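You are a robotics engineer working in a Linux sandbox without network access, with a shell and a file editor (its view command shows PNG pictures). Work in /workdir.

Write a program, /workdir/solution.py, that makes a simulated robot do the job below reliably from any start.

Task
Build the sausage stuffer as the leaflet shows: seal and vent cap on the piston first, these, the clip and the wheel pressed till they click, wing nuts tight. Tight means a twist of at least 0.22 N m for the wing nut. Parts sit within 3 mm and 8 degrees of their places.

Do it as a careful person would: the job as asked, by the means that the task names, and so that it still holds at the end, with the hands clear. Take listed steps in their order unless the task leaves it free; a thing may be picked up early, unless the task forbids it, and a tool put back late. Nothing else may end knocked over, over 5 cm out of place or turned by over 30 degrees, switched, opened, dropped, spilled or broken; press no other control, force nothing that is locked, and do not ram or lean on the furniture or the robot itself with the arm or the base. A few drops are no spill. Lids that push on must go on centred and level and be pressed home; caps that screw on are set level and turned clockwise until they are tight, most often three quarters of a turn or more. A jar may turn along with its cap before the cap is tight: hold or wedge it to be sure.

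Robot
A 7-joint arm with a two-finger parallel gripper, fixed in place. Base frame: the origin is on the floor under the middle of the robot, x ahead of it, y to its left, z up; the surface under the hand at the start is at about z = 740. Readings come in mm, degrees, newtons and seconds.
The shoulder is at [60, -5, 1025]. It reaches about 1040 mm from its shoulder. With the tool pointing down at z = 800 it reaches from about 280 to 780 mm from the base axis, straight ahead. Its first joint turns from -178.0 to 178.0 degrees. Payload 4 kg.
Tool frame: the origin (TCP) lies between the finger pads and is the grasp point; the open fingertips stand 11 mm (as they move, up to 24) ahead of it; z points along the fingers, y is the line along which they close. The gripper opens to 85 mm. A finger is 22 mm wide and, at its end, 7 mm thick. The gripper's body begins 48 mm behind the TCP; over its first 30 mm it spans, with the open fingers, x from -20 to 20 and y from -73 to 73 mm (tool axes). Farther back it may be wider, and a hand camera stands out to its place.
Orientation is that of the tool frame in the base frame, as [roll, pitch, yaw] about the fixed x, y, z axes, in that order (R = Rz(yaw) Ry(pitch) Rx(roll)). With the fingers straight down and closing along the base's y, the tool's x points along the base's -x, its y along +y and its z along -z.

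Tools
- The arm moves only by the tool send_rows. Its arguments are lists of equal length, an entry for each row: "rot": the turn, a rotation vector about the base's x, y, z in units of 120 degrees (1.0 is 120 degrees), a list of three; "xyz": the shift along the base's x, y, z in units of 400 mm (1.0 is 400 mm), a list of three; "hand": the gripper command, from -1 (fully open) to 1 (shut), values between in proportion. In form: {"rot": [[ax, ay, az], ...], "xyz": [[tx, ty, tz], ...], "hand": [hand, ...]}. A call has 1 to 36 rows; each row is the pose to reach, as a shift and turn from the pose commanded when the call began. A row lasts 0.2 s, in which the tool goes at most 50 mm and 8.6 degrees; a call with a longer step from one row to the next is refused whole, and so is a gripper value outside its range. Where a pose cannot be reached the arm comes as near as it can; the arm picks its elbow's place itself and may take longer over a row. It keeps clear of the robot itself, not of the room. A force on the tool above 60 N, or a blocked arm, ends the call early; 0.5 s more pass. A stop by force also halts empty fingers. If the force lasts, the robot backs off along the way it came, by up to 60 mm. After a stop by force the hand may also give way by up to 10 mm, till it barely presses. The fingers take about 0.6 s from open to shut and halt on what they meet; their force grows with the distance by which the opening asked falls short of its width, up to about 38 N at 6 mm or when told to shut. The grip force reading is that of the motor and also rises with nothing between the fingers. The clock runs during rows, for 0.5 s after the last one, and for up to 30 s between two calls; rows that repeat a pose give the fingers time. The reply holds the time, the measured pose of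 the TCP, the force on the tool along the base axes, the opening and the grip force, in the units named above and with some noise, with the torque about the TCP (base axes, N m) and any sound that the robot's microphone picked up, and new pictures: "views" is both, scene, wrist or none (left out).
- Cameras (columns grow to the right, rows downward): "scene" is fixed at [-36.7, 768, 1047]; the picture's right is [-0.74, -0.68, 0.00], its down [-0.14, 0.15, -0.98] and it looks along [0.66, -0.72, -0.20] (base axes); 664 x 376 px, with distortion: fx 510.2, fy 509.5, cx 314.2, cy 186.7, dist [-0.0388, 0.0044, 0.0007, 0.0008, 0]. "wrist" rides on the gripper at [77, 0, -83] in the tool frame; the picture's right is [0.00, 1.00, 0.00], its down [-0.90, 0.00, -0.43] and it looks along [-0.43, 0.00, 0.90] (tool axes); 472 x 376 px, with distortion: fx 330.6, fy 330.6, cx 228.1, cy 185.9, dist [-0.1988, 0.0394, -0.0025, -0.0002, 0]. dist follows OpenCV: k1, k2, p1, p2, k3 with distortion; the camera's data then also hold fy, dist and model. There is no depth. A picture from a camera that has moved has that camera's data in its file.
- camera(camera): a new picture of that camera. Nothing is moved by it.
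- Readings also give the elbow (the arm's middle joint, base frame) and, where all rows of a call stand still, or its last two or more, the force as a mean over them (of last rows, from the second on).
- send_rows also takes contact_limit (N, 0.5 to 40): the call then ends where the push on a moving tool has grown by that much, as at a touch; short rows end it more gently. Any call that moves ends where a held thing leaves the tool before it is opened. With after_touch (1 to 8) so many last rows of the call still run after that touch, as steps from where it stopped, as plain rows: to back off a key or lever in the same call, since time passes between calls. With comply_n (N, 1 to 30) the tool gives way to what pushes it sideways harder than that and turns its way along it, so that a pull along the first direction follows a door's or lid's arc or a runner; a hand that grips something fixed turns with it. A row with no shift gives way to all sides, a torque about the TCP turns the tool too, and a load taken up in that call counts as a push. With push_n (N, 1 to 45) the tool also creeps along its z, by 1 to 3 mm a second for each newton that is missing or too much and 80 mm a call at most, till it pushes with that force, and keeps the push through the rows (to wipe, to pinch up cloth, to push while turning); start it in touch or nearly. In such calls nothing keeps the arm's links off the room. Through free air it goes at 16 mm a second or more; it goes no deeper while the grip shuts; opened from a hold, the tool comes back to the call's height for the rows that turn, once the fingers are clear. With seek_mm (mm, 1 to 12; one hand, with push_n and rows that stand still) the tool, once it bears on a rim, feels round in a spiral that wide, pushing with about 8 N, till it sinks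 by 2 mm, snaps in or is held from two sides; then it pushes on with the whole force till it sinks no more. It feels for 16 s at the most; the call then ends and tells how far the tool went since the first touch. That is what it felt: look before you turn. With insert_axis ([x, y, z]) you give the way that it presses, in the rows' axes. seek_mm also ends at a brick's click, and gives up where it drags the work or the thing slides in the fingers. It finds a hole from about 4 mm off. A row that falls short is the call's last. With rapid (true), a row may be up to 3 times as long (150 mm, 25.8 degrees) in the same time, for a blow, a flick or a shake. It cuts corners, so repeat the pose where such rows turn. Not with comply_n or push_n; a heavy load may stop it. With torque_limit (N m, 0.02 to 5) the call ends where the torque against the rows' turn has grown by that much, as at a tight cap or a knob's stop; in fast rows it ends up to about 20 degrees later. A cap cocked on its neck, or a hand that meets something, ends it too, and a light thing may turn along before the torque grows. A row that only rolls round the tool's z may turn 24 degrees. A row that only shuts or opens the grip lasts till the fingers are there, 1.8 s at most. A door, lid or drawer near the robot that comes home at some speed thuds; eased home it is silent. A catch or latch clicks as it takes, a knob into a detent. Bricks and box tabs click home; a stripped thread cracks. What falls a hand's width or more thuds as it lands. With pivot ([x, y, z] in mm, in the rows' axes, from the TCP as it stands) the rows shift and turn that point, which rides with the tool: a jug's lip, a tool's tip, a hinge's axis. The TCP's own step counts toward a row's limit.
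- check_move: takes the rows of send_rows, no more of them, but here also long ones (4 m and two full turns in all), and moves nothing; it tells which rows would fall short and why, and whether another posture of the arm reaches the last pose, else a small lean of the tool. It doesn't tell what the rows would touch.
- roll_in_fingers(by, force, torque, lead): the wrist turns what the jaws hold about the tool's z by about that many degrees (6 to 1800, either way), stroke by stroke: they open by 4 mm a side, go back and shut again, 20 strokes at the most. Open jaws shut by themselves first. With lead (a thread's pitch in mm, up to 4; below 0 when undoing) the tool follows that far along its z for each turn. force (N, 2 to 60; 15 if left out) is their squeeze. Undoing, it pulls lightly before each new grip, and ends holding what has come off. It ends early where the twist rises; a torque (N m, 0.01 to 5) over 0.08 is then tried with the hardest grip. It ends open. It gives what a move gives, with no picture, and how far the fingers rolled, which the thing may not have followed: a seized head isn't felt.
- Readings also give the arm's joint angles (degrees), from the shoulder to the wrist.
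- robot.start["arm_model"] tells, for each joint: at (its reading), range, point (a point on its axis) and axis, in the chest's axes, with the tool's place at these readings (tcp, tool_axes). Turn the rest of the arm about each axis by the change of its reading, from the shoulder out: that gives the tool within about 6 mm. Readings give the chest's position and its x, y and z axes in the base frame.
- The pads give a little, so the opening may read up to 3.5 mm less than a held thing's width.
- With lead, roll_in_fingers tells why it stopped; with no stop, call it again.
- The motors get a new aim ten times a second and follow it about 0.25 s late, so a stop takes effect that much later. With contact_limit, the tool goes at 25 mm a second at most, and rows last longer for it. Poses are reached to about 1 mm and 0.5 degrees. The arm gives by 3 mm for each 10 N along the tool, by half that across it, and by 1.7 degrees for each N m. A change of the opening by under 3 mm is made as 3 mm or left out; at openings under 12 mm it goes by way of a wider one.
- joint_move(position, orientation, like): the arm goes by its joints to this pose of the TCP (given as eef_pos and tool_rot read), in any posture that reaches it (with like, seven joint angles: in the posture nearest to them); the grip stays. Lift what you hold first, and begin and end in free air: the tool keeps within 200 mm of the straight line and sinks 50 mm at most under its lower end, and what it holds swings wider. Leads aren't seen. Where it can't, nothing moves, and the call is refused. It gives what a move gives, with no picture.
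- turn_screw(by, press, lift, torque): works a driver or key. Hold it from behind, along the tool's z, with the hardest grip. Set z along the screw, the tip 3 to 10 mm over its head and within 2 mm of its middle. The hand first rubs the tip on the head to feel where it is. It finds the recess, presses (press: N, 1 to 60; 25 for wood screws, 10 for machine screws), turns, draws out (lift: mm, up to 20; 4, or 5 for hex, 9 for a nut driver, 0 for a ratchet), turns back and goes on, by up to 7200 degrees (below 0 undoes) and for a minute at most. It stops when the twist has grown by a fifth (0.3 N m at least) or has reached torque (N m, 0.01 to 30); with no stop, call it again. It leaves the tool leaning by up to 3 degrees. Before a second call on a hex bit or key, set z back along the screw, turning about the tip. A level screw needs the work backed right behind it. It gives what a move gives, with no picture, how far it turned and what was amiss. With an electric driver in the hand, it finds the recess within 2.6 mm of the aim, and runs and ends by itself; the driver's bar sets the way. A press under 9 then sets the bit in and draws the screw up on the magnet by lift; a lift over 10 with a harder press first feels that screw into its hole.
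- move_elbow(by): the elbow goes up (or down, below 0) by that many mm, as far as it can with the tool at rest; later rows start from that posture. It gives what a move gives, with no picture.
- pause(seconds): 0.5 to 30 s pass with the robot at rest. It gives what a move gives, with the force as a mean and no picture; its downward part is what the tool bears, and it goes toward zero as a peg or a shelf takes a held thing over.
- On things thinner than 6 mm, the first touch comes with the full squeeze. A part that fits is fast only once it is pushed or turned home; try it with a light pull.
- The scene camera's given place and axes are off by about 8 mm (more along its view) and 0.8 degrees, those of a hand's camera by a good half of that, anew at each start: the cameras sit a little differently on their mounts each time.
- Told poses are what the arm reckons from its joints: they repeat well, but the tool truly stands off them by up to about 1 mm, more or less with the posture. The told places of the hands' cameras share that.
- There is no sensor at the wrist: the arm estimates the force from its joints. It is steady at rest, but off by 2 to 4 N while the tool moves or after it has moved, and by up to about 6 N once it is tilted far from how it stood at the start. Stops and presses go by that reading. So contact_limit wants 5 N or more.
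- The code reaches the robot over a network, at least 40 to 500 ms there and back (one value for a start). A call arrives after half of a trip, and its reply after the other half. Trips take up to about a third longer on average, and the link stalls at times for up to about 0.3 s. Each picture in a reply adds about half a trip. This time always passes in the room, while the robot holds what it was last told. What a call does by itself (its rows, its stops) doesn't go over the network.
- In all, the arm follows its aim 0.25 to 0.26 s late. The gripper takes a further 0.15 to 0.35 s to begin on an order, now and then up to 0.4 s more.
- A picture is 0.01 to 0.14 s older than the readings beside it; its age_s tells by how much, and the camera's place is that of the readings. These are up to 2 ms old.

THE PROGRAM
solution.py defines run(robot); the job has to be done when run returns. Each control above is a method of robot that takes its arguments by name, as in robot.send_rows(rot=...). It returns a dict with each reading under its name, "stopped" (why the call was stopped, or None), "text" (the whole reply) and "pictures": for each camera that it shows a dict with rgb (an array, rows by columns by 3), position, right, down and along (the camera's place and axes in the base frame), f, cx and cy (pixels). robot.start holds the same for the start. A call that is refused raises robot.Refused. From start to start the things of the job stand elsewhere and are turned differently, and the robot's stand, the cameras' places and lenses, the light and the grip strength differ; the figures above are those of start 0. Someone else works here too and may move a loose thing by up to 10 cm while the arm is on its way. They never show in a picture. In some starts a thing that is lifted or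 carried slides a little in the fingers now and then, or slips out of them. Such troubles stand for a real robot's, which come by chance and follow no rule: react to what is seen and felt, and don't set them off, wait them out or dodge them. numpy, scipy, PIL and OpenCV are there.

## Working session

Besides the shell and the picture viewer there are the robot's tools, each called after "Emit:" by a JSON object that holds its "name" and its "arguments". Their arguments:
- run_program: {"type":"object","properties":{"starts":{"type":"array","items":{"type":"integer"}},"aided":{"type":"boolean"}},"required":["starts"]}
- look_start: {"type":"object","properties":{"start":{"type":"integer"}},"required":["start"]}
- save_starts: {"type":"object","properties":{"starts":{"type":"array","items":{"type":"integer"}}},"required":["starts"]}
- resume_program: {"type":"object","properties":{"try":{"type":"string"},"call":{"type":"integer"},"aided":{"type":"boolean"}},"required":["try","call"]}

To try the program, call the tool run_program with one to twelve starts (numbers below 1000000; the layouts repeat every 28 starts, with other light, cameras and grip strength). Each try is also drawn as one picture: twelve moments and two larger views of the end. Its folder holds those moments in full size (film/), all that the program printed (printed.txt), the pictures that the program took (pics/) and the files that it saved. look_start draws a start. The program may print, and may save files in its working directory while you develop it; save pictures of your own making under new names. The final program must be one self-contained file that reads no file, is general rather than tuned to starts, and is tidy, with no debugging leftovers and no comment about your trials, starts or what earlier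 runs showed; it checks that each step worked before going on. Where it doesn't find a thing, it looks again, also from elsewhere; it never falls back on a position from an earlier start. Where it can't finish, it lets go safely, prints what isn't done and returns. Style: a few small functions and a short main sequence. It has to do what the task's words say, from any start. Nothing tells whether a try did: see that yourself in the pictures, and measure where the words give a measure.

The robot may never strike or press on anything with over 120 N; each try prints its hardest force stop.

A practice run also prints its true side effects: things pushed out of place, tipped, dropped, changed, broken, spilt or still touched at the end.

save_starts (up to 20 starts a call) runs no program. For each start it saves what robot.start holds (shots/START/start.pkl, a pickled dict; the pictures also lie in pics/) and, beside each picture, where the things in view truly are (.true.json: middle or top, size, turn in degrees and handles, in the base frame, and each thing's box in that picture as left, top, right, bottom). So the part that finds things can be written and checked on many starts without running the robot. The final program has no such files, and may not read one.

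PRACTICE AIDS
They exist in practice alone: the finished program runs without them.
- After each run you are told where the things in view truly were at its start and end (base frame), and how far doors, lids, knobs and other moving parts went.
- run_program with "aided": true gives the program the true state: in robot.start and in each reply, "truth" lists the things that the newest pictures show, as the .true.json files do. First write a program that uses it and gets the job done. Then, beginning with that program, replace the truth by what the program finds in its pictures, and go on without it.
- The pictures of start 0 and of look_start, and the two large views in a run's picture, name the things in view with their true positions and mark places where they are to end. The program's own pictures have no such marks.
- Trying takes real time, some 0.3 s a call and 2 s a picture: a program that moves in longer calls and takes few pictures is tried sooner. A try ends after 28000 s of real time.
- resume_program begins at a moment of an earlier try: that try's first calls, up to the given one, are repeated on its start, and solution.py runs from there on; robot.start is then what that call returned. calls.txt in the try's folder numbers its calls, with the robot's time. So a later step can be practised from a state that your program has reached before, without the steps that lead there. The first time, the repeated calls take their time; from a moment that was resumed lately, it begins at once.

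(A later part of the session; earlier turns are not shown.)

```bash
cd /workdir; cat src/a_geometry.py src/b_robot.py src/c_parts.py
```

```text
"""Builds the sausage stuffer: finds each part with the hand camera, carries it to its seat and checks it."""
from dataclasses import dataclass, field, replace
from functools import cache, cached_property, partial
from itertools import cycle, islice, pairwise, product

import cv2
import numpy as np
from numpy.linalg import inv, norm
from scipy.spatial.transform import Rotation


class Trouble(Exception):
    """A step did not work out."""


# ---------------------------------------------------------------- poses (4 x 4; mm and degrees)

def frame(at=(0, 0, 0), rpy=(0, 0, 0)):
    pose = np.eye(4)
    pose[:3, :3], pose[:3, 3] = Rotation.from_euler('xyz', rpy, degrees=True).as_matrix(), at
    return pose


def twist(step):
    """The pose of a shift (first three numbers) and a rotation vector (last three)."""
    pose = np.eye(4)
    pose[:3, :3], pose[:3, 3] = Rotation.from_rotvec(step[3:], degrees=True).as_matrix(), step[:3]
    return pose


def change(old, new):
    """The shift and rotation vector, in base axes, that lead from one pose to another."""
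    turn = Rotation.from_matrix(new[:3, :3] @ old[:3, :3].T).as_rotvec(degrees=True)
    return np.r_[new[:3, 3] - old[:3, 3], turn]


def moved(pose, step):
    """The pose shifted, and turned about its own origin, in base axes."""
    new = twist(step) @ pose
    new[:3, 3] = pose[:3, 3] + step[:3]
    return new


def put(pose, points):
    return np.asarray(points) @ pose[:3, :3].T + pose[:3, 3]


def up(pose, height):
    return frame((0, 0, height)) @ pose


def spin(angle):
    return frame(rpy=(0, 0, angle))


def hand(yaw, tilt):
    """The fingers point down, tilted toward the heading yaw; the camera is on that side."""
    return frame(rpy=(180, -tilt, yaw))


def heading(x, y, *_):
    return np.degrees(np.arctan2(y, x))


def grid(*axes):
    return np.stack(np.meshgrid(*axes, indexing='ij'), -1)


# ---------------------------------------------------------------- shapes

def lathe(profile, at=(0, 0), sides=24, arc=(0, 360)):
    a = np.radians(np.linspace(*arc, sides + 1))
    return np.array([np.c_[at[0] + r * np.cos(a), at[1] + r * np.sin(a), 0 * a + z] for r, z in profile])


def tube(inner, outer, z0, z1, **more):
    return lathe([(inner, z0), (outer, z0), (outer, z1), (inner, z1), (inner, z0)], **more)


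def prism(corners, z0, z1):
    rim = np.array([*corners, corners[0]], float)
    hub = 0 * rim + rim[:-1].mean(0)
    return np.array([np.c_[xy, 0 * xy[:, 0] + z] for xy, z in ((hub, z0), (rim, z0), (rim, z1), (hub, z1))])


def box(x0, x1, y0, y1, z0, z1, r=0):
    (x0, x1), (y0, y1) = sorted((x0, x1)), sorted((y0, y1))
    centres = (x1 - r, y1 - r), (x0 + r, y1 - r), (x0 + r, y0 + r), (x1 - r, y0 + r)
    return prism([(x + r * np.cos(a), y + r * np.sin(a)) for k, (x, y) in enumerate(centres)
                  for a in (k + np.linspace(0, 1, 5 if r else 1)) * np.pi / 2], z0, z1)


def turned(solid, rpy, at=(0, 0, 0)):
    return put(frame(at, rpy), solid)


class Mesh:
    """Solids made of four-sided faces, which can tell their visible edges and what they hide."""

    def __init__(self, *solids, clear=False):
        self.solids, self.clear = solids, clear
        quads, edges, sides = [], [], []
        for solid in solids:
            q = np.stack([solid[:-1, :-1], solid[:-1, 1:], solid[1:, 1:], solid[1:, :-1]], 2)
            index = sum(map(len, quads)) + np.arange(q[..., 0, 0].size).reshape(q.shape[:2])
            quads.append(q.reshape(-1, 4, 3))
            edges += [q[:, :, :2].reshape(-1, 2, 3), q[:, :, ::3].reshape(-1, 2, 3)]
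            sides += [np.c_[index.ravel(), np.roll(index, 1, axis).ravel()] for axis in (0, 1)]
        self.quads, self.edges, self.sides = np.vstack(quads), np.vstack(edges), np.vstack(sides)
        self.corners = self.quads.reshape(-1, 3)
        self.bounds = grid(*zip(self.corners.min(0), self.corners.max(0))).reshape(-1, 3)
        normals = np.cross(self.quads[:, 2] - self.quads[:, 0], self.quads[:, 3] - self.quads[:, 1])
        self.normals = normals / norm(normals, axis=1, keepdims=True)
        self.lengths = norm(self.edges[:, 1] - self.edges[:, 0], axis=1)
        self.sharp = self.normals[self.sides].prod(1).sum(1) < 0.8

    @cache
    def surface(self, spacing):
        points = []
        for a, b, c, d in self.quads:
            spans = max(norm(b - a), norm(c - d)), max(norm(d - a), norm(c - b))
            s, t = grid(*(np.linspace(0, 1, int(span / spacing) + 2) for span in spans)).reshape(-1, 2, 1).swapaxes(0, 1)
            points.append((1 - t) * (a + s * (b - a)) + t * (d + s * (c - d)))
        return np.vstack(points)

    def facing(self, eye):
        return ((eye - self.quads[:, 0]) * self.normals).sum(1) > 0

    def outline(self, eye, spacing):
        """Points along the silhouette and the sharp edges that face the eye, and the edges' directions."""
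        front = self.facing(eye)[self.sides]
        shown = np.flatnonzero((front[:, 0] != front[:, 1]) | self.sharp & (front.any(1) | self.clear))
        ends = np.cumsum(self.lengths[shown])
        marks = np.arange(spacing / 2, ends[-1], spacing)
        which = np.searchsorted(ends, marks)
        a, b = self.edges[shown[which]].swapaxes(0, 1)
        along = (b - a) / norm(b - a, axis=1, keepdims=True)
        return b - along * (ends[which] - marks)[:, None], along

    def hides(self, eye, points):
        front = self.facing(eye) & (not self.clear)
        rays, normals, points = self.quads[front] - eye, self.normals[front], points - eye
        behind = points @ normals.T < (normals * rays[:, 0]).sum(1) - 0.4
        for k in range(4):
            behind &= points @ np.cross(rays[:, k], rays[:, k - 1]).T >= -1e-3
        return behind.any(1)


# ---------------------------------------------------------------- the robot

TABLE = 740
CRUISE = TABLE + 205                     # the hand and its load travel above this height
SHOULDER = np.array([60, 0, 1025])
UPPER_ARM, FOREARM, WRIST = 420.8, 314.4, 309.6
LENS, LENS_AXIS = np.array([77, 0, -83]), np.array([-0.43, 0, 0.903])
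OPEN = 85


def fingertip(gap):
    """How far the fingertips stand ahead of the TCP at that opening."""
    return np.sqrt(57.15 ** 2 - (gap / 2 - 6.2) ** 2) - 33.15


@cache
def gripper(gap, whole=True):
    """The hand in the tool frame; if not whole, only what the hand camera sees of it."""
    z, y = fingertip(gap), gap / 2
    outlines = [(11.3, [(y, z), (y, z - 38), (y + 7, z - 38), (y + 7, z)]),
                (11.3, [(y + 7, z - 1), (y + 7, z - 38), (y + 15, z - 34), (y + 13, z - 12)]),
                (14, [(y + 15, z - 33), (y + 4, z - 42), (y + 22, z - 58), (y + 32, z - 49)]),
                (20, [(y + 10, z - 37), (y + 1, z - 42), (8, -74), (19, -82), (y + 14, z - 47)]),
                (14, [(y + 32, z - 49), (y + 20, z - 52), (30, -90), (68, -92)])]
    fingers = [turned(prism(outline, -half, half), (90, 0, yaw)) for half, outline in outlines for yaw in (90, -90)]
    body = [box(-20, 20, -45, 45, -100, -50), box(-40, 40, -40, 40, -145, -100), box(-62, -28, -15, 15, -120, -82),
            box(35, 98, -16, 16, -125, -80), box(-46, 46, -46, 46, -355, -145), box(40, 80, -47, 47, -170, -135)]
    return Mesh(*fingers, *body * whole)


def wrist(pose):
    return put(pose, (0, 0, -WRIST)) - SHOULDER


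def joints(pose, like=np.zeros(7)):
    """The joint angles that reach the pose with the elbow up and the wrist as near to the given angles as can be."""
    x, y, z = wrist(pose)
    span = np.clip(norm((x, y, z)), UPPER_ARM - FOREARM + 1, UPPER_ARM + FOREARM - 1)
    bend = np.degrees(np.arccos((span ** 2 - UPPER_ARM ** 2 - FOREARM ** 2) / (2 * UPPER_ARM * FOREARM)))
    lift = np.degrees(np.arccos((span ** 2 + UPPER_ARM ** 2 - FOREARM ** 2) / (2 * span * UPPER_ARM)))
    swing, lean = heading(x, y), heading(z, np.hypot(x, y)) - lift
    rest = frame(rpy=(0, lean + bend, swing)).T @ pose
    tilt = heading(rest[2, 2], norm(rest[:2, 2]))
    ways = [np.array([swing, lean, 0, bend, -heading(*side * rest[:, 2]), side * tilt, heading(*side * rest[2, :2])]) for side in (1, -1)]
    return min(ways, key=lambda q: norm((q - like)[4:] * (1.5, 0, 1)))


def posture(q):
    """The pose of the tool at these joint angles."""
    upper = frame(SHOULDER, (0, q[1], q[0])) @ frame((0, 0, UPPER_ARM), (0, 0, -q[2]))
    lower = frame(rpy=(0, q[3], 0)) @ frame((0, 0, FOREARM), (0, 0, -q[4]))
    return upper @ lower @ frame(rpy=(0, q[5], 0)) @ frame((0, 0, WRIST), (0, 0, 180 - q[6]))


def strain(pose, above):
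    """How near the arm gets to its limits on the way down to the pose; 1 or more is out of reach."""
    top = joints(above)
    return (abs(np.array([top, joints(pose, top)])[:, 3:] - (81, 0, 0, 0)) / (59, 150, 110, 160)).max()


def cruising(pose, load=None):
    """The pose raised until the hand and its load (points in the tool frame) are above all parts."""
    points = gripper(0).corners if load is None else np.vstack([gripper(0).corners, load])
    return up(pose, max(0, CRUISE - put(pose, points)[:, 2].min()))


def drawn_in(pose):
    """The pose drawn toward the robot as far as the arm's length demands."""
    x, y, z = wrist(pose)
    excess = max(0, 1 - np.sqrt(722 ** 2 - z ** 2) / np.hypot(x, y))
    return frame((-x * excess, -y * excess, 0)) @ pose


class Arm:
    """Moves the robot; all steps are reckoned from the measured pose."""

    def __init__(self, robot):
        self.robot, self.opening, self.clicks = robot, OPEN, 0
        self.load, self.soft = None, False                   # the held part's points in the tool frame; whether it gives way
        self.note(robot.start)

    def note(self, reply):
        """Takes in the robot's reply and tells why the call was stopped, if it was."""
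        self.reply, self.pose, self.gap = reply, frame(reply['eef_pos'], reply['tool_rot']), reply['finger_gap']
        self.angles, self.force = np.array(reply['joint angles']), np.array(reply.get('mean force', reply['contact_force']))
        self.torque = reply['ft_torque'][2]
        self.clicks += any(sound in reply.get('heard', '') for sound in ('snap', 'click'))
        emptied = 'left the tool' in (reply['stopped'] or '')
        if self.load is not None and (emptied or self.gap < self.opening + 2 and not self.soft):
            self.load = None
            raise Trouble('it slipped out of the fingers')
        return None if emptied else reply['stopped']

    def picture(self):
        return self.robot.camera(camera='wrist')['pictures']['wrist']

    def rows(self, steps, **options):
        steps = np.array(steps, float)
        return self.note(self.robot.send_rows(xyz=(steps[:, :3] / 400).tolist(), rot=(steps[:, 3:] / 120).tolist(),
                                              hand=[1 - 2 * self.opening / OPEN] * len(steps), **options))

    def shift(self, step, pace=40, sweep=6, **options):
        """Goes straight by that step, at most pace mm and sweep degrees a row; tells why it stopped early, if so."""
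        count = int(max(norm(step[:3]) / pace, norm(step[3:]) / sweep)) + 1
        for done in range(0, count, 34):
            marks = np.arange(1, min(34, count - done) + 1)
            if self.rows(np.outer([*marks, marks[-1]], step) / count, **options):
                return self.reply['stopped']

    def move(self, pose, **options):
        for _ in range(3):
            if self.shift(change(self.pose, pose), **options):
                raise Trouble('the hand met something')
            if norm(change(self.pose, pose)) < 3:
                return
        if norm(change(self.pose, pose)) > 5:
            raise Trouble('a pose was out of reach')

    def settle(self, pose, point=(0, 0, 0), **options):
        """Moves to the pose again and again, as the joints stick a little, until that point of the tool is just there."""
        for tolerance in np.linspace(0.25, 0.7, 10):
            self.move(pose, **options)
            if norm((put(self.pose, point) - put(pose, point)) * (1, 1, 0.4)) < tolerance:
                return

    def aloft(self, q):
        return drawn_in(cruising(posture(q), self.load))

    def hop(self, pose, like):
        """Goes to the pose by the joints or, if that is refused, in short straight steps along the same way."""
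        angles = Rotation.from_matrix(pose[:3, :3]).as_euler('xyz', degrees=True)
        try:
            reply = self.robot.joint_move(position=pose[:3, 3].tolist(), orientation=angles.tolist(), like=like.tolist())
        except self.robot.Refused:
            for q in np.linspace(self.angles, like, 7)[1:-1]:
                self.move(self.aloft(q))
            return self.move(pose)
        if self.note(reply):
            raise Trouble('the arm met something')

    def rise(self):
        """Goes straight up until the hand and its load are above all parts."""
        top = drawn_in(cruising(self.pose, self.load))
        if top[2, 3] > self.pose[2, 3] + 2:
            self.move(top)

    def travel(self, pose):
        """Goes straight up, across by the joints, and straight down to the pose."""
        self.rise()
        end = drawn_in(cruising(pose, self.load))
        now, then = self.angles, joints(end)
        hops = int(np.max(np.abs(then - now) / (45, 35, 60, 45, 50, 40, 170))) + 1
        for q in np.linspace(now, then, hops + 1)[1:-1]:
            self.hop(self.aloft(q), q)
        self.hop(end, then)
        self.move(pose)

    def grip(self, opening):
        opening = np.clip(opening, 0, OPEN)
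        if opening != self.opening:
            self.opening = opening
            self.rows(np.zeros((3, 6)))

    def lower(self, depth):
        """Goes down slowly by that depth, or until it touches something."""
        self.shift((0, 0, -depth, 0, 0, 0), pace=2, contact_limit=6)

    def bear(self, force, free):
        """Pushes straight down with that force, or until something clicks; free is the reading in free air."""
        clicks = self.clicks
        for _ in range(14):
            excess = self.force - free - (0, 0, force)
            if self.clicks > clicks or abs(excess[2]) < 1.5:
                break
            step = np.clip(excess * (0.2, 0.2, 0.6), (-1, -1, -4), (1, 1, 6))
            self.rows([[*step, 0, 0, 0]] * 3)

    def feel(self):
        """Feels round for the hole, bearing on its rim, and pushes in."""
        self.rows(np.zeros((3, 6)), push_n=8, seek_mm=4, insert_axis=[0, 0, -1])

    def wring(self, torque):
        """Turns clockwise in small steps until the twist reads that much at rest; tells whether it came to that."""
        for _ in range(15):
            self.rows([[0, 0, 0, 0, 0, -2.5]] * 3)
            if self.torque > torque:
                return True

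    def turn(self, angle, sweep, **options):
        """Turns clockwise about the vertical, at most sweep degrees a row; tells why it stopped early, if so."""
        return self.shift((0, 0, 0, 0, 0, -angle), sweep=sweep, **options)
# ---------------------------------------------------------------- the kit

@dataclass(eq=False)
class Grip:
    pose: np.ndarray                     # of the tool, in the part's frame
    width: float
    cost: float
    play: float = 0                      # how much narrower the part may get between the pads, by turning or giving way
    soft: bool = False                   # whether it gives way so far that the gap tells nothing


def grips(width, spot, depth, yaws, tilts, rest=np.eye(4)):
    """Grips on a resting part whose pads reach down to the spot (turned by the yaw) and bear on depth mm above it."""
    pad = grid(np.arange(-11, 12), [0], fingertip(width) - np.arange(38)).reshape(-1, 3)
    found = []
    for yaw, tilt in product(yaws, tilts):
        points = put(hand(0, tilt), pad)
        low = points[:, 2].min()
        x, y, _ = points[points[:, 2] < low + depth].mean(0)
        pose = inv(rest) @ spin(yaw) @ frame(np.subtract(spot, (x, y, low))) @ hand(0, tilt)
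        found.append(Grip(pose, width, abs(tilt - tilts[0]) / 40))
    return found


@dataclass(eq=False)
class Part:
    name: str
    mesh: Mesh
    colour: tuple
    grips: list                          # grips that can seat it
    spares: list = ()                    # further grips, good for moving it on the table
    tamps: list = ()                     # for a part that clicks: ways to press on it with the fingertips
    rest: np.ndarray = field(default_factory=frame)      # its pose when it lies at the table's origin
    marks: list = ()                     # details that tell which way a round part faces
    ways: list = (0,)                    # the turns about the vertical in which it can go on its seat
    host: 'Part' = None
    seat: np.ndarray = None              # its place in the host's frame
    hovers: tuple = ()                   # the heights above its seat at which it is lined up
    jam: float = 0                       # if it stops higher above its seat than this, it has not gone in
    short: float = 0                     # how far above its seat the fingers have to let go of it
    feels: bool = False                  # whether the grip on it is firm enough to feel for the seat
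    push: float = 0                      # the force with which the grip presses it home


# Colours are ranges of redness, blueness and brightness, as logarithms relative to the table's.
GREEN = (-0.08, 0.08), (-0.09, 0.08), (-1.3, 0.6)
RED = (0.25, 3), (-0.2, 0.5), (-3, 0.6)
ORANGE = (0.35, 1.2), (-1.5, -0.2), (-1.3, 0.5)
BLUE = (-1, 0.05), (0.25, 1.2), (-1.5, 0.5)
WHITE = (0.07, 0.27), (0.03, 0.25), (0, 1.5)
BLACK = (0.04, 0.3), (0.04, 0.3), (-2.5, 0)
STEEL = (0.06, 0.27), (0.04, 0.27), (-1.5, 1.5)
GLASS = (0.04, 0.17), (0.04, 0.17), (-0.7, 0.3)
GREYS = WHITE, BLACK, STEEL, GLASS

ROUND = range(0, 360, 15)
LEANING = 0, 20, 40
CAP_REST, NOZZLE_REST = frame((8, 0, 6.3), (0, -90, 0)), frame((0, 0, 15.7), (8, 0, 0))
WING = (7, 2), (13.4, 5.1), (17.9, 14.8), (16.4, 18.9), (10.9, 18.5), (7, 10.7)
STUB = tube(0, 2.8, 19.1, 27, at=(19.4, 0))[:4]
THIMBLE = lathe([(0, 10), (3.2, 10), (3.2, 0), (5.8, 0), (6.4, 13.4), (5.8, 14.7), (4.3, 15.6), (0, 16)])
OUTLET = turned(tube(7, 10.7, 39, 49.7), (90, 0, 0), (0, 0, 18))

STAND = Part(
    'stand', Mesh(box(-84.1, 84.1, -69.7, 51.1, 2.3, 13.1, 13), tube(40, 44.2, 13.1, 23, sides=40, arc=(-71, 251)),
                  box(-10.1, 10.1, -69.7, -56.2, 13.1, 22.3),
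                  *(solid for s in (1, -1) for solid in (
                      box(s * 16.8, s * 21.9, -63.5, -47.6, 13.1, 49.3), box(s * 12.8, s * 16.8, -50.3, -47.6, 13.1, 44.3),
                      box(s * 10.4, s * 16.8, -63.5, -56.2, 13.1, 44.3),
                      lathe([(0, 13.1), (7, 13.1), (7, 141.6), (3.8, 141.6), (3.8, 169), (0, 169)], (s * 62, 0))))),
    RED, grips(44, (-55.5, 0, 22), 26, [90], (25, 35, 15, 45)))
PISTON = Part(
    'piston', Mesh(lathe([(0, 0), (35.3, 0), (35.3, 8.4), (27.9, 8.4), (27.9, 19.1), (0, 19.1)], sides=48), STUB,
                   lathe([(0, 19.1), (5.8, 19.1), (5.8, 152.3), (4.1, 152.3), (4.1, 164), (0, 164)])),
    WHITE, grips(11.6, (0, 0, 124), 28, ROUND, (15, 0, 30, 45)), marks=[Mesh(STUB), Mesh(turned(THIMBLE, (0, 0, 0), (19.4, 0, 21)))],
    host=STAND, seat=frame((0, 0, 19)), hovers=(122,), jam=12, feels=True, push=15)
SEAL = Part(
    'seal', Mesh(tube(29.9, 35.3, 0, 9.5, sides=48)),
    ORANGE, [grip for y in (32.5, -32.5) for grip in grips(5.4, (0, y, 3), 6.5, ROUND, [50])],
    spares=grips(5.4, (0, 32.5, 2), 7.5, ROUND, LEANING), tamps=grips(59, (0, 0, 9.5), 1, ROUND, (56, 62)), ways=ROUND,
    host=PISTON, seat=frame((0, 0, 9)), hovers=(170, 25), jam=14, short=8.5)
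CAP = Part(
    'vent cap', Mesh(THIMBLE),
    BLUE, grips(12.6, (-4, 0, 1.2), 8, [0], [55], CAP_REST) + grips(12.6, (4.5, 0, 1.2), 8, [180], [-42], CAP_REST),
    spares=grips(12.6, (0, 0, 1.5), 9, (0, 180), LEANING, CAP_REST) + grips(16, (0, 0, 1.5), 9, (90, 270), LEANING, CAP_REST),
    tamps=grips(0, (-2.5, 0, 16), 1, (165, 180, 195), (60, 65)), rest=CAP_REST, ways=range(-30, 31, 15),
    host=PISTON, seat=frame((19.4, 0, 20)), hovers=(24, 13), jam=5.8, short=4)
BARREL = Part(
    'barrel', Mesh(lathe([(0, 0), (38.8, 0), (38.8, 115), (35.8, 115), (35.8, 5), (0, 5)], sides=48), OUTLET, clear=True),
    GLASS, grips(78, (0, 0, 87), 28, ROUND, (0, 15, 30, 45)), marks=[Mesh(OUTLET)],
    host=STAND, seat=frame((0, 0, 14)), hovers=(50,), jam=4, feels=True, push=8)
NOZZLE = Part(
    'nozzle', Mesh(turned(box(-15.7, 15.7, -15.5, 15.5, -1.9, 1.9), (90, 0, 0)),
                   turned(lathe([(0, 1.9), (9.6, 1.9), (6.7, 70), (0, 70)]), (90, 0, 0))),
    WHITE, grips(17.6, (-29, 0, 3), 14, [90], (25, 35, 45), NOZZLE_REST),
    spares=grips(17.6, (-29, 0, 3), 14, [90], (10, -10), NOZZLE_REST) + grips(17.6, (29, 0, 3), 14, [270], LEANING, NOZZLE_REST),
    rest=NOZZLE_REST, host=STAND, seat=frame((0, -53.7, 31.5)), hovers=(46, 37), jam=8, push=8)
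CLIP = Part(
    'clip', Mesh(box(-25.5, 25.5, -7.8, 7.8, 12, 16.2), *(box(s * 23, s * 25.5, -7.8, 7.8, 0, 12) for s in (1, -1))),
    BLACK, grips(51.5, (0, 0, 2), 14, (90, 270), (35, 45)),
    spares=grips(15.6, (0, 0, 3), 13, (0, 180), LEANING) + grips(51.5, (0, 0, 2), 14, (90, 270), (0, 15)),
    tamps=grips(0, (0, 0, 16.2), 1, (90, 270), (35, 45)), ways=(0, 180),
    host=STAND, seat=frame((0, -55.5, 39)), hovers=(25,), jam=6.5, feels=True, push=33)
CROSSHEAD = Part(
    'crosshead', Mesh(box(-76, 76, -13.8, 13.8, 0, 14, 9), tube(7.2, 12.9, 14, 22),
                      *(tube(4.5, 4.51, 14, 14.01, at=(x, 0), sides=16) for x in (62, -62))),
    RED, grips(27.6, (0, 0, 3), 11, (0, 180), (0, 15, 30)), spares=grips(27.6, (0, 0, 3), 11, (0, 180), [45]), ways=(0, 180),
    host=STAND, seat=frame((0, 0, 142)), hovers=(52,), jam=7, feels=True, push=8)
NUTS = [Part(
    'wing nut', Mesh(lathe([(4, 0), (8.3, 0), (6.8, 10.7), (4, 10.7), (4, 0)]),
                     *(turned(prism(WING, -1.6, 1.6), (90, 0, yaw)) for yaw in (0, 180))),
    STEEL, grips(15.2, (0, 0, 2), 9, (0, 180), [0]),
    spares=grips(15.2, (0, 0, 2), 9, (0, 180), (20, 40)) + grips(35.8, (0, 0, 4), 14, (90, 270), LEANING), ways=ROUND,
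    host=STAND, seat=frame((x, 0, 156)), hovers=(26,), jam=10.5, feels=True, push=4) for x in (62, -62)]
WHEEL = Part(
    'wheel', Mesh(lathe([(4.8, 12), (4.8, 0), (11, 0), (11, 12)]),
                  lathe([(0, 12), (29.6, 12.5), (29.6, 21.5), (26, 24), (0, 25)], sides=10)),
    BLACK, grips(57.5, (0, 0, 10), 12, range(0, 360, 36), (0, 15, 30)), spares=grips(57.5, (0, 0, 10), 12, range(0, 360, 36), [45]),
    tamps=grips(0, (0, 0, 25), 1, ROUND, (0, 15, 30)), ways=ROUND[::2],
    host=STAND, seat=frame((0, 0, 171)), hovers=(24,), jam=6.5, feels=True, push=28)
KIT = [STAND, SEAL, CAP, BARREL, NOZZLE, CLIP, PISTON, CROSSHEAD, *NUTS, WHEEL]


def clears(grip, part):
    """Tells whether the hand's body keeps off the part in that grip."""
    x, _, z = put(inv(grip.pose), part.mesh.surface(3)).T
    return not ((z < -42) & (abs(x) < 26) | (z < -74) & (abs(x - 18) < 86)).any()


def pinches(part, pose):
    """Makeshift grips on the part as it happens to lie: across its middle, wherever the pads bear opposite each other."""
    rest = frame(-put(pose, part.mesh.surface(1.5)).mean(0)) @ pose
    found = []
    for yaw, share in product(ROUND, (0.1, 0.5)):
        points = put(spin(-yaw) @ rest, part.mesh.surface(1.5))
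        low, top = points[:, 2].min(), points[:, 2].max()
        low = max(low + share * (top - low), top - 50)
        if not len(points := points[(abs(points[:, 0]) < 11) & (points[:, 2] > low + 1.5)]):
            continue
        left, right = (points[s * points[:, 1] > (s * points[:, 1]).max() - 1] for s in (1, -1))
        width = np.ptp(points[:, 1])
        skew = norm(np.maximum(0, np.maximum(left.min(0) - right.max(0), right.min(0) - left.max(0)))[::2]) / width
        if width < 79 and skew < 0.3:
            found += [Grip(grip.pose @ frame(rpy=(roll, 0, 0)), width, grip.cost + share + 10 * skew, max(0, width - 7))
                      for roll in (0, 12, -12) for grip in grips(width, (0, left[:, 1].max() - width / 2, low), 14, [yaw], LEANING, rest)]
    return [grip for grip in found if clears(grip, part)]


class Fall:
    """Another way in which a part can lie. Turning it by that angle about y is a step back to its usual rest.
    Twins are the turns about its own axis that leave it lying just the same."""

    def __init__(self, part, rpy, turn, width, x, z, depth, rolls=(0,), twins=(0,), leans=None, **feel):
        def laid(angle):
            pose = frame(rpy=(0, angle, 0)) @ frame(rpy=rpy)
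            points = put(pose, part.mesh.corners)
            return frame(-points.min(0) - np.ptp(points, axis=0) * (0.5, 0.5, 0)) @ pose

        def leaning(forward, backward):
            return grips(width, (x, 0, z), depth, [0], forward, self.rest) + grips(width, (-x, 0, z), depth, [180], backward, self.rest)
        self.part, self.rest, self.onto, self.twins = part, laid(0), laid(turn), twins
        self.turns = [replace(grip, **feel) for grip in leaning(*leans or ([max(turn / 2, turn - 45)], [-min(turn / 2, 45)]))]
        self.holds = [Grip(spin(roll) @ grip.pose, width, grip.cost, **feel) for roll in rolls
                      for grip in leaning(*[(0, 15, -15, 30, -30, 45, -45)] * 2) if clears(grip, part)]


AROUND_SEAL = grips(70.6, (0, 0, 1.5), 8, (*range(-30, 31, 15), *range(120, 241, 15)), [60])          # clear of the piston's vent
FLIP = Fall(SEAL, (0, 180, 0), 105, 70.6, 0, 4.5, 5, twins=ROUND, play=20, soft=True)
FALLS = [FLIP,
         Fall(CAP, (0, 0, 180), 60, 12.6, -3, 1.5, 11, twins=ROUND),
         Fall(BARREL, (0, -90, 0), 90, 78, -40, 28, 15, (0, 20, -20)),
         Fall(BARREL, (0, 180, 145), 90, 78, -5, 87, 28),
         Fall(NOZZLE, (-90, 0, 90), 98, 17, -7.5, 20, 12),
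         Fall(CLIP, (-90, 0, 90), 90, 51.5, -9.5, 1.5, 14),
         Fall(CLIP, (180, 0, 90), 90, 51.5, -9.5, 1.5, 14, twins=(0, 180)),
         Fall(PISTON, (0, -101.5, 0), 101.5, 11.6, 10, 12, 15, (0, 20, -20)),
         Fall(CROSSHEAD, (-90, 0, 90), 60, 25.8, -18.5, 2.5, 11),
         Fall(CROSSHEAD, (0, 180, 0), 105, 27.6, 0, 8, 13, twins=(0, 180)),
         *(Fall(nut, (-98, s * 14, 90 - s * 2), 64, 35.5, -3.5, 0.3, 8, leans=([], [-4]), play=21) for nut in NUTS for s in (1, -1)),
         *(Fall(nut, (-121, 0, 90), 82, 35.8, -7, 0.3, 5, leans=([], [-22]), play=21) for nut in NUTS),
         Fall(WHEEL, (0, -37, 0), 37, 57.5, 0, 11, 18),
         Fall(WHEEL, (0, 180, 0), 105, 57.5, 0, 1.5, 11, twins=range(0, 360, 36))]


def rests(part):
    """The part's pose at the table's origin after each of its falls, and after none."""
    return {None: part.rest} | {fall: fall.rest for fall in FALLS if fall.part is part}


def ends(part, pose):
    """The pose, and the same with the part turned end for end."""
    return pose, pose @ frame((0, 0, part.mesh.corners[:, 2].max()), (180, 0, 0))


@cache
def joined(part, fitted):
    """The part's mesh with those of the fitted parts that sit on it."""
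    riders = [put(rider.seat, solid) for rider in fitted if rider.host is part for solid in joined(rider, fitted).solids]
    return Mesh(*part.mesh.solids, *riders) if riders else part.mesh
```

```bash
cd /workdir; cat src/d_vision.py src/e_search.py src/f_plan.py
```

```text
# ---------------------------------------------------------------- pictures

class Shot:
    """A picture of the hand camera. Things in it are pairs of a mesh and a pose."""

    def __init__(self, picture, tool, gap):
        self.picture, self.tool, self.fingers = picture, tool, (gripper(round(gap), False), tool)
        self.image = cv2.GaussianBlur(picture['rgb'].astype(np.float32), (0, 0), 0.7)
        self.camera = np.eye(4)
        self.camera[:3] = np.transpose([picture[key] for key in ('right', 'down', 'along', 'position')])

    def pixels(self, points, pose=np.eye(4)):
        """Where points, given in a frame with that pose, lie in the picture."""
        points = put(inv(self.camera) @ pose, points)
        x, y = np.moveaxis(np.clip(points[..., :2] / np.maximum(points[..., 2:], 1), -1.2, 1.2), -1, 0)
        p, (k1, k2, p1, p2, _) = self.picture, self.picture['dist']
        r = x * x + y * y
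        gain = 1 + k1 * r + k2 * r * r
        return np.stack([p['cx'] + p['f'] * (x * gain + 2 * p1 * x * y + p2 * (r + 2 * x * x)),
                         p['cy'] + p['fy'] * (y * gain + p1 * (r + 2 * y * y) + 2 * p2 * x * y)], -1)

    def shows(self, pixels):
        return ((pixels > 3) & (pixels < np.array(self.image.shape[1::-1]) - 4)).all(-1)

    def cover(self, things, margin=2):
        """The mask of the pixels that the things cover."""
        mask = np.zeros(self.image.shape[:2], np.uint8)
        for mesh, pose in things:
            for quad in self.pixels(mesh.quads, pose).round().astype(np.int32):
                cv2.fillConvexPoly(mask, quad, 1)
        return cv2.dilate(mask, np.ones((2 * margin + 1,) * 2)) > 0

    def coloured(self, colour, table):
        """The mask of the pixels that have this colour."""
        r, g, b = np.moveaxis(np.log((cv2.GaussianBlur(self.image, (0, 0), 0.7) + 6) / (table + 6)), -1, 0)
        return np.all([(low < tone) & (tone < high) for tone, (low, high) in zip((r - g, b - g, g), colour)], 0)

    def sees(self, points, mesh, pose, others):
        """Which of the mesh's points are in the picture, and not hidden."""
        seen = self.shows(self.pixels(points, pose))
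        for blind, at in (self.fingers, (mesh, pose), *others):
            seen[seen] = ~blind.hides(put(inv(at), self.camera[:3, 3]), put(inv(at) @ pose, points[seen]))
        return seen

    def fill(self, mask, mesh, pose, others):
        """The share of the mesh's visible surface that lies in the mask."""
        points = mesh.surface(2)
        pixels = self.pixels(points[self.sees(points, mesh, pose, others)], pose).round().astype(int)
        return mask[pixels[:, 1], pixels[:, 0]].sum() / (len(pixels) + 10)

    def edges(self, mesh, pose, others):
        """The mesh's visible edge points, their pixels and the edges' normals in the picture."""
        eye = put(inv(pose), self.camera[:3, 3])
        scale = norm(eye) / self.picture['f']
        points, along = mesh.outline(eye, 3 * scale)
        pixels = self.pixels(points, pose)
        along = self.pixels(points + along * scale, pose) - pixels
        seen = self.sees(points, mesh, pose, others) & (norm(along, axis=1) > 0.3)
        return points[seen], pixels[seen], along[seen, ::-1] * (1, -1) / norm(along[seen], axis=1, keepdims=True)

    @cached_property
    def grain(self):
        """For each pixel, the doubled angle of its gradient as a vector, whose length nears 1 on an edge."""
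        y, x = np.gradient(self.image, axis=(0, 1)) / np.sqrt(self.image.mean(2, keepdims=True) + 20)
        xx, xy, yy = (cv2.GaussianBlur(term.sum(2), (0, 0), 0.6) for term in (x * x, x * y, y * y))
        return np.dstack([xx - yy, 2 * xy]) * (~self.cover([self.fingers]) / (xx + yy + 0.15))[..., None]

    def rate(self, pixels, normals):
        """How clearly an edge with that normal lies at each pixel (up to 1)."""
        x, y = normals.T
        return (sample(self.grain, pixels) * np.c_[x * x - y * y, 2 * x * y]).sum(-1)

    def seek(self, pixels, normals, reach):
        """How far along each normal the likeliest edge lies, and how strong it is."""
        marks = np.arange(-reach - 1, reach + 1.1, 0.5)
        lines = pixels[:, None] + marks[:, None] * normals[:, None]
        shade = np.mean([sample(self.image, lines + normals[:, None, ::-1] * (side, -side), cv2.INTER_CUBIC)
                         for side in (-1.2, 0, 1.2)], 0)
        slope = norm(shade[:, 2:] - shade[:, :-2], axis=2) / np.sqrt(shade[:, 1:-1].mean(2).clip(0) + 20)
        a, b, c, marks = slope[:, :-2], slope[:, 1:-1], slope[:, 2:], marks[2:-2]
        merit = np.where((b >= a) & (b > c), np.sqrt(b) * np.exp(-(marks / reach) ** 2), 0)
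        best = np.arange(len(pixels)), merit.argmax(1)
        a, b, c = a[best], b[best], c[best]
        return marks[best[1]] + (a - c) / np.minimum(a - 2 * b + c, -1e-6) / 4, np.where(merit[best] > 0, b, 0)


def sample(image, pixels, kind=cv2.INTER_LINEAR):
    """The image's values at a table of pixels; zero outside it."""
    return cv2.remap(image.astype(np.float32), pixels.astype(np.float32), None, kind)


def scan(mesh, pose, shots, others, shifts):
    """For each of the shifts, how many of the mesh's edges it puts on those of the pictures."""
    merit = -norm(shifts, axis=1) / 10
    for shot in shots:
        points, _, normals = shot.edges(mesh, pose, others)
        if len(points):
            merit += shot.rate(shot.pixels(put(pose, points) + shifts[:, None]), normals).sum(1)
    return merit


def fit(mesh, shots, others, place, spread, start, reaches):
    """Finds the numbers x, each about zero within its spread, at which the mesh's edges at the pose place(x, shot)
    lie on those of the pictures. Also tells what share of its edges were found there."""
    x = np.divide(start, np.maximum(spread, 1e-6))
    for reach in reaches:
        rows = [np.zeros((0, len(x) + 2))]
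        for shot in shots:
            points, pixels, normals = shot.edges(mesh, place(x * spread, shot), others)
            if len(points):
                nudged = (place((x + dx) * spread, shot) for dx in np.eye(len(x)) / 100)
                slopes = [100 * ((shot.pixels(points, pose) - pixels) * normals).sum(1) for pose in nudged]
                rows.append(np.column_stack([*slopes, *shot.seek(pixels, normals, reach)]))
        *slopes, offsets, strengths = np.vstack(rows).T
        slopes, trust, step = np.array(slopes), np.minimum(strengths / 0.6, 1) ** 2, 0 * x
        for k in range(6):
            weights = trust / (1 + ((offsets - step @ slopes) / (reach / (3 + k) + 0.15)) ** 2) / 4
            step = np.linalg.solve(slopes * weights @ slopes.T + np.eye(len(x)), slopes * weights @ offsets - x)
        x += step
    return x * spread, (trust * np.exp(-(offsets - step @ slopes) ** 2)).sum() / (len(trust) + 10) * (1.4 if mesh.clear else 1)


SLIDING = 20, 20, 0, 0, 0, 20            # how far a part can be off on the table: along x, y, z and about them
SLIPPING = 2.5, 0.8, 2.5, 1, 4, 1        # the same in the fingers, in the tool's axes
FINE = 4, 3, 2, 2


def align(mesh, pose, shots, others, spread=SLIDING, axes=None):
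    """The pose near the given one that the pictures show, and how well they show it (0 to 1)."""
    axes = frame(pose[:3, 3]) if axes is None else axes
    shots = [shot for shot in shots if shot.shows(shot.pixels(mesh.corners, pose)).any()]

    def place(x, shot=None):
        return axes @ twist(x) @ inv(axes) @ pose
    shifts = grid(*(np.arange(-n, n + 1) for n in np.minimum(np.multiply(spread[:3], 3.2), 8).astype(int))).reshape(-1, 3)
    turns = grid(*((0, -2, 2, -4, 4, -6, 6) if s > 3 else [0] for s in spread[3:])).reshape(-1, 3)
    merits = np.array([scan(mesh, place(np.r_[0, 0, 0, turn]), shots, others, shifts @ axes[:3, :3].T) for turn in turns])
    turn, shift = np.unravel_index(merits.argmax(), merits.shape)
    starts = {(0,) * 6, (*shifts[shift], *turns[turn])}
    x, match = max((fit(mesh, shots, others, place, spread, start, FINE) for start in starts), key=lambda found: found[1])
    return place(x), match


def tumble(mesh, pose, masks, others):
    """Like align, for a thing that may lie askew on another. Masks tell where each picture has its colour.
    Poses are drawn at random, lifted toward the camera and tilted, and then ever closer about the best ones."""
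    body = np.random.permutation(mesh.surface(2))[:100]
    pivot = put(pose, body).mean(0)
    shots = [shot for shot in masks if shot.shows(shot.pixels(mesh.corners, pose)).any()] or list(masks)
    ray = np.r_[shots[0].camera[:3, 3] - pivot, 0, 0, 0]
    steps = np.random.normal(0, (4, 4, 2, 15, 15, 15), (400, 6)) + np.random.uniform(0, 40, (400, 1)) * ray / ray[2]

    def place(x, shot=None):
        return frame(pivot) @ twist(best.mean(0) + x) @ frame(-pivot) @ pose

    def scattered(points):
        return (put(pose, points) - pivot) @ Rotation.from_rotvec(-steps[:, 3:], degrees=True).as_matrix() + pivot + steps[:, None, :3]
    for k in range(12):
        low = scattered(body)[..., 2].min(1) - TABLE
        merit = -abs(low - low.clip(-2, 40)) / 5 - norm(steps[:, 3:], axis=1) / 400
        for shot in shots:
            merit += sample(masks[shot], shot.pixels(scattered(body))).mean(1)
            if k > 1 and len((edges := shot.edges(mesh, place(0), others))[0]):
                merit += shot.rate(shot.pixels(scattered(edges[0][::2])), edges[2][::2]).sum(1) / (len(edges[0]) / 2 + 5)
        best = steps[merit.argsort()[-40:]]
        steps = np.random.multivariate_normal(best.mean(0), 1.7 * np.cov(best.T), len(steps))
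    x, match = fit(mesh, shots, others, place, (5, 5, 5, 8, 8, 8), np.zeros(6), (6,) + FINE)
    return place(x), match


def calibrate(pose, shots):
    """The stand's pose, and the error in the camera's told place, from views of the stand."""
    def place(x, shot):
        return shot.camera @ inv(twist(x[6:])) @ inv(shot.camera) @ moved(pose, x[:6])
    x, match = fit(STAND.mesh, shots, [], place, SLIDING + (8, 8, 8, 1, 1, 1), np.zeros(12), (14, 12, 10, 8, 6) + FINE)
    return moved(pose, x[:6]), twist(x[6:]), match


def orient(part, pose, shots, others, angles=range(0, 360, 3), least=-np.inf):
    """The pose turned about the part's axis so that one of its marks lies where the pictures show it;
    if none shows with more than the least merit, it is turned by the first of the angles."""
    def merit(mark, pose):
        seen = [(shot, *shot.edges(mark, pose, [(part.mesh, pose), *others])[1:]) for shot in shots]
        return sum((shot.rate(pixels[None], normals) - 0.25).sum() for shot, pixels, normals in seen if len(pixels))
    options = product(part.marks, (pose @ spin(angle) for angle in angles))
    return max(options, key=lambda pair: max(least, merit(*pair)))[1]


def pallor(pose, shot):
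    """How light the barrel is where it should be at that pose: at its milky bottom or, if it lies, at its white rim."""
    if abs(pose[2, 2]) > 0.7:
        rings = put(pose, lathe([(20, 0)], sides=48))
    else:
        rings = put(pose, lathe([(38.8, z) for z in range(108, 118)], sides=48))
        rings = rings[:, rings[0, :, 2] > rings[0, :, 2].mean() + 25]
    return np.log(np.median(sample(shot.image[..., 0], shot.pixels(rings)), axis=1).max() + 6)


def hollow(pose, shots):
    """How much darker than its rim the middle of the lying cap's end is: over 0.7 at a hole, and just 0.7 if unseen."""
    shot = min(shots, key=lambda shot: put(inv(pose), shot.camera[:3, 3])[2])
    eye = put(inv(pose), shot.camera[:3, 3])
    if -eye[2] < 0.45 * norm(eye):
        return 0.7
    face = grid(np.arange(-2.5, 2.6, 0.5), np.arange(-6, 6.1, 0.5), [0])[:, :, 0]
    blue = cv2.blur(sample(shot.image, shot.pixels(face, pose))[..., 2], (3, 3)) + 4
    return np.log(np.minimum(blue[:, :8].max(1), blue[:, -8:].max(1)) / blue[:, 9:-9].min(1)).max()
# ---------------------------------------------------------------- searching the table

CORNER, CELLS = np.array([150, -500]), (900, 1400)           # of the table's maps, whose cells are 1 mm wide


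def plane(height, middle=CORNER, radius=np.inf):
    """Points 2 mm apart at that height above the table: all over it, or around a middle."""
    low, high = np.maximum(CORNER, middle[:2] - radius), np.minimum(CORNER + CELLS, middle[:2] + radius)
    return grid(np.arange(low[0], high[0], 2), np.arange(low[1], high[1], 2), [TABLE + height])[:, :, 0]


def table_colour(shots):
    """The commonest colour ahead of the robot."""
    ahead = plane(0, np.array([590, 200]), 200)[::3, ::3]
    colours = np.vstack([sample(shot.image, shot.pixels(ahead))[shot.shows(shot.pixels(ahead))] for shot in shots])
    tints = np.log(colours[:, ::2] + 6) - np.log(colours[:, 1:2] + 6)
    counts, *marks = np.histogram2d(*tints.T, bins=[np.arange(-1, 1, 0.04)] * 2)
    peak = [mark[k] + 0.02 for mark, k in zip(marks, np.unravel_index(counts.argmax(), counts.shape))]
    return np.median(colours[norm(tints - peak, axis=1) < 0.06], axis=0)


def spot(part, rest, shots, others, table, middle=CORNER, radius=np.inf):
    """The likeliest poses of the part in that rest, with how well its colour fills its outline and the table's surrounds it."""
    body = put(rest, part.mesh.surface(1.5))
    slabs = (body[abs(body[:, 2] - level) < 13.5] for level in range(13, 120, 13))
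    body = max(slabs, key=lambda slab: len(np.unique(slab[:, :2] // 2, axis=0)))            # its broadest layer
    colours = [part.colour] + [SEAL.colour, CAP.colour] * (part is PISTON) + [STEEL] * (part is PISTON and rest is not part.rest)
    centre = (body.min(0) + body.max(0)) / 2
    points, sums = plane(centre[2], middle, radius), 0
    for shot in shots:
        own = np.any([shot.coloured(colour, table) for colour in colours], 0)
        masks = own, shot.coloured(GREEN, table), np.ones(own.shape)
        sums += sample(np.dstack(masks) * ~shot.cover([shot.fingers, *others])[..., None], shot.pixels(points))
    own, green, _ = np.moveaxis(2 * sums / (sums[..., 2:] + 0.1) - 1, -1, 0)
    yaws, merits = range(0, 360, 360 if part in (SEAL, PISTON) and rest is part.rest else 10), []
    for yaw in yaws:
        half = int(norm(body - centre, axis=1).max() / 2) + 8
        inside = np.zeros((2 * half + 1,) * 2, np.float32)
        inside[tuple((put(spin(yaw), body - centre)[:, :2] / 2 + half).round().astype(int).T)] = 1
        halo = cv2.dilate(inside, np.ones((13, 13))) - cv2.dilate(inside, np.ones((5, 5)))
        merits.append(cv2.filter2D(own, -1, inside / inside.sum()) + cv2.filter2D(green / 3 - own, -1, halo / halo.sum()))
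    merits = np.array(merits) / 2.33
    for _ in range(3):
        turn, x, y = np.unravel_index(merits.argmax(), merits.shape)
        for k in range(turn, turn - len(yaws), -3):
            if k == turn or merits[k, x, y] > max(0.5, merits[turn, x, y] - 0.12):
                yield frame(points[x, y], (0, 0, yaws[k])) @ frame(-centre) @ rest, merits[turn, x, y]
        merits[:, norm(points - points[x, y], axis=2) < 25] = -1


def chart(shots, things, table):
    """A height map of what else stands on the table: each spot is as high as no picture sees past it."""
    def seen(masks, level):
        return np.any([sample(mask, shot.pixels(plane(level))) > 0.5 for mask, shot in zip(masks, shots)], 0)
    greens = [cv2.morphologyEx(np.uint8(shot.coloured(GREEN, table) & ~shot.cover([shot.fingers])), cv2.MORPH_OPEN, np.ones((3, 3)))
              for shot in shots]
    outlines, _ = cv2.findContours(cv2.erode(np.uint8(seen(greens, 0)), np.ones((9, 9))), cv2.RETR_EXTERNAL, cv2.CHAIN_APPROX_SIMPLE)
    taken = cv2.fillConvexPoly(np.zeros(plane(0).shape[:2], np.uint8), cv2.convexHull(max(outlines, key=cv2.contourArea)), 1)
    heights, clear = TABLE - 1 + np.float32(taken), [green | shot.cover(things, 4) for green, shot in zip(greens, shots)]
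    for low, high in pairwise((4, 25, 50, 90, 140, 200, 270)):
        taken = cv2.morphologyEx(taken & ~seen(clear, low), cv2.MORPH_OPEN, np.ones((5, 5)))
        heights[taken > 0] = TABLE + high
    return heights.repeat(2, 0).repeat(2, 1)
# ---------------------------------------------------------------- room to move

BLOCKED = 100                            # the cost of each loose part that is in the way
SLACK = 16                               # how much wider than a part the fingers come down on it


def cells(points):
    return tuple(np.clip((points[:, :2] - CORNER).round().astype(int), 0, np.subtract(CELLS, 1)).T)


class Room:
    """Height maps of the table with things on it, one with a tight margin and one with a wide one."""

    def __init__(self, clutter, things, movable):
        heights, owners = clutter.copy(), np.uint8(clutter > TABLE) * 255
        for part, (mesh, pose) in things.items():
            points = put(pose, mesh.surface(1.5))
            np.maximum.at(heights, cells(points), np.float32(points[:, 2]))
            owners[cells(points)] = KIT.index(part) if part in movable else 255
        margin = cv2.getStructuringElement(cv2.MORPH_ELLIPSE, (7, 7))
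        self.tight, self.owners = cv2.dilate(heights, margin), cv2.dilate(owners, margin)
        self.wide, self.known = cv2.dilate(heights, np.ones((25, 25))), {}

    def hits(self, points):
        """The movable parts that lie at or above the points; None stands for anything else."""
        owners = self.owners[cells(points)][points[:, 2] < self.tight[cells(points)]]
        return [KIT[k] if 0 < k < len(KIT) else None for k in np.unique(owners)]

    def cost(self, pose, opening, load=None):
        """How awkward it is to bring the hand straight down to the pose; infinite if it cannot be done."""
        key = opening, (pose.round(2) + 0).tobytes()
            self.known[key] = np.inf
            if (worst := strain(pose, cruising(pose, load))) < 1:
                points = reach_of(pose, opening)
                if None not in (hits := self.hits(points)):
                    near = (points[:, 2] < self.wide[cells(points)] + 8).sum()
                    self.known[key] = worst ** 6 + np.sqrt(near) / 30 + BLOCKED * len(hits)

    def gripping(self, part, pose, grips, slack=SLACK):
        """The cost of each grip on the part at that pose."""
        return np.array([self.cost(pose @ grip.pose, grip.width + slack, put(inv(grip.pose), part.mesh.bounds))
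                         + grip.cost + 3 * abs(pose[2] @ grip.pose[:, 1]) for grip in grips])

    def seating(self, part, host):
        """The cost of each way round (rows) and grip (columns) of seating the part on its host at that pose."""
        costs = np.array([self.gripping(part, up(host, part.short) @ seat, part.grips, 10) for seat in seats(part)])
        return costs + (self.tamping(part, host).min() if part.short else 0)

    def tamping(self, part, host):
        return self.gripping(part, up(host, 4) @ part.seat, part.tamps, 0)

    def turning(self, fall, pose):
        return self.gripping(fall.part, pose, fall.turns).min()

    def spots(self, part, rest, shunned):
        """Free places for the part in that rest, the best first, away from the shunned point."""
        points = plane(0)[::8, ::8].reshape(-1, 3)
        clearance = cv2.distanceTransform(np.uint8(self.tight == TABLE), cv2.DIST_L2, 5)[cells(points)]
        slack = np.minimum(clearance, norm(points - shunned, axis=1) - 110)
        slack -= norm(put(rest, part.mesh.corners)[:, :2], axis=1).max()
        merit = np.minimum(slack, 45) - abs(norm((points - SHOULDER)[:, :2], axis=1) - 530) / 5
        merit[slack < 8] = -np.inf
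        while np.isfinite(merit.max()):
            yield (point := points[merit.argmax()])
            merit[norm(points - point, axis=1) < 45] = -np.inf


def reach_of(pose, opening):
    """Points all over the hand at that pose."""
    return put(pose, gripper(round(min(opening, OPEN))).surface(6))


def seats(part):
    return [part.seat @ spin(way) for way in part.ways]


def cheapest(options, costs, complaint):
    if not np.isfinite(costs).any():
        raise Trouble(complaint)
    return options[np.argmin(costs)]


def viewpoint(room, target, distance, yaw, tilt):
    """A pose from which the hand camera faces the target, as near to the wish as there is room for."""
    wishes = product(range(-135, 181, 45), range(-75, 76, 25), range(-50, 51, 10), (0, 40, 90))
    for roll, turn, lean, back in sorted(wishes, key=lambda wish: norm(np.divide(wish, (130, 25, 8, 50)))):
        view = frame(target) @ hand(heading(*target - SHOULDER) + yaw + turn, tilt + lean) @ twist(np.r_[0, 0, 0, LENS_AXIS * roll])
        pose = view @ frame(-LENS - LENS_AXIS * (distance + back))
        if room.cost(up(pose, -15), OPEN) < 1 and strain(pose, pose) < 1:
            return pose
    raise Trouble('there is no room to look')


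def within_reach(stand):
    """The stand's pose, drawn toward the robot until the hand can work straight down on it."""
    offsets = (put(stand, [(0, 0, 0), (62, 0, 0), (-62, 0, 0)]) - SHOULDER) * (1, 1, 0)
    excess = (norm(offsets, axis=1) - (635, 665, 665)).max()
    return frame(-offsets[0] / norm(offsets[0]) * (excess + 5)) @ stand if excess > 0 else stand
```

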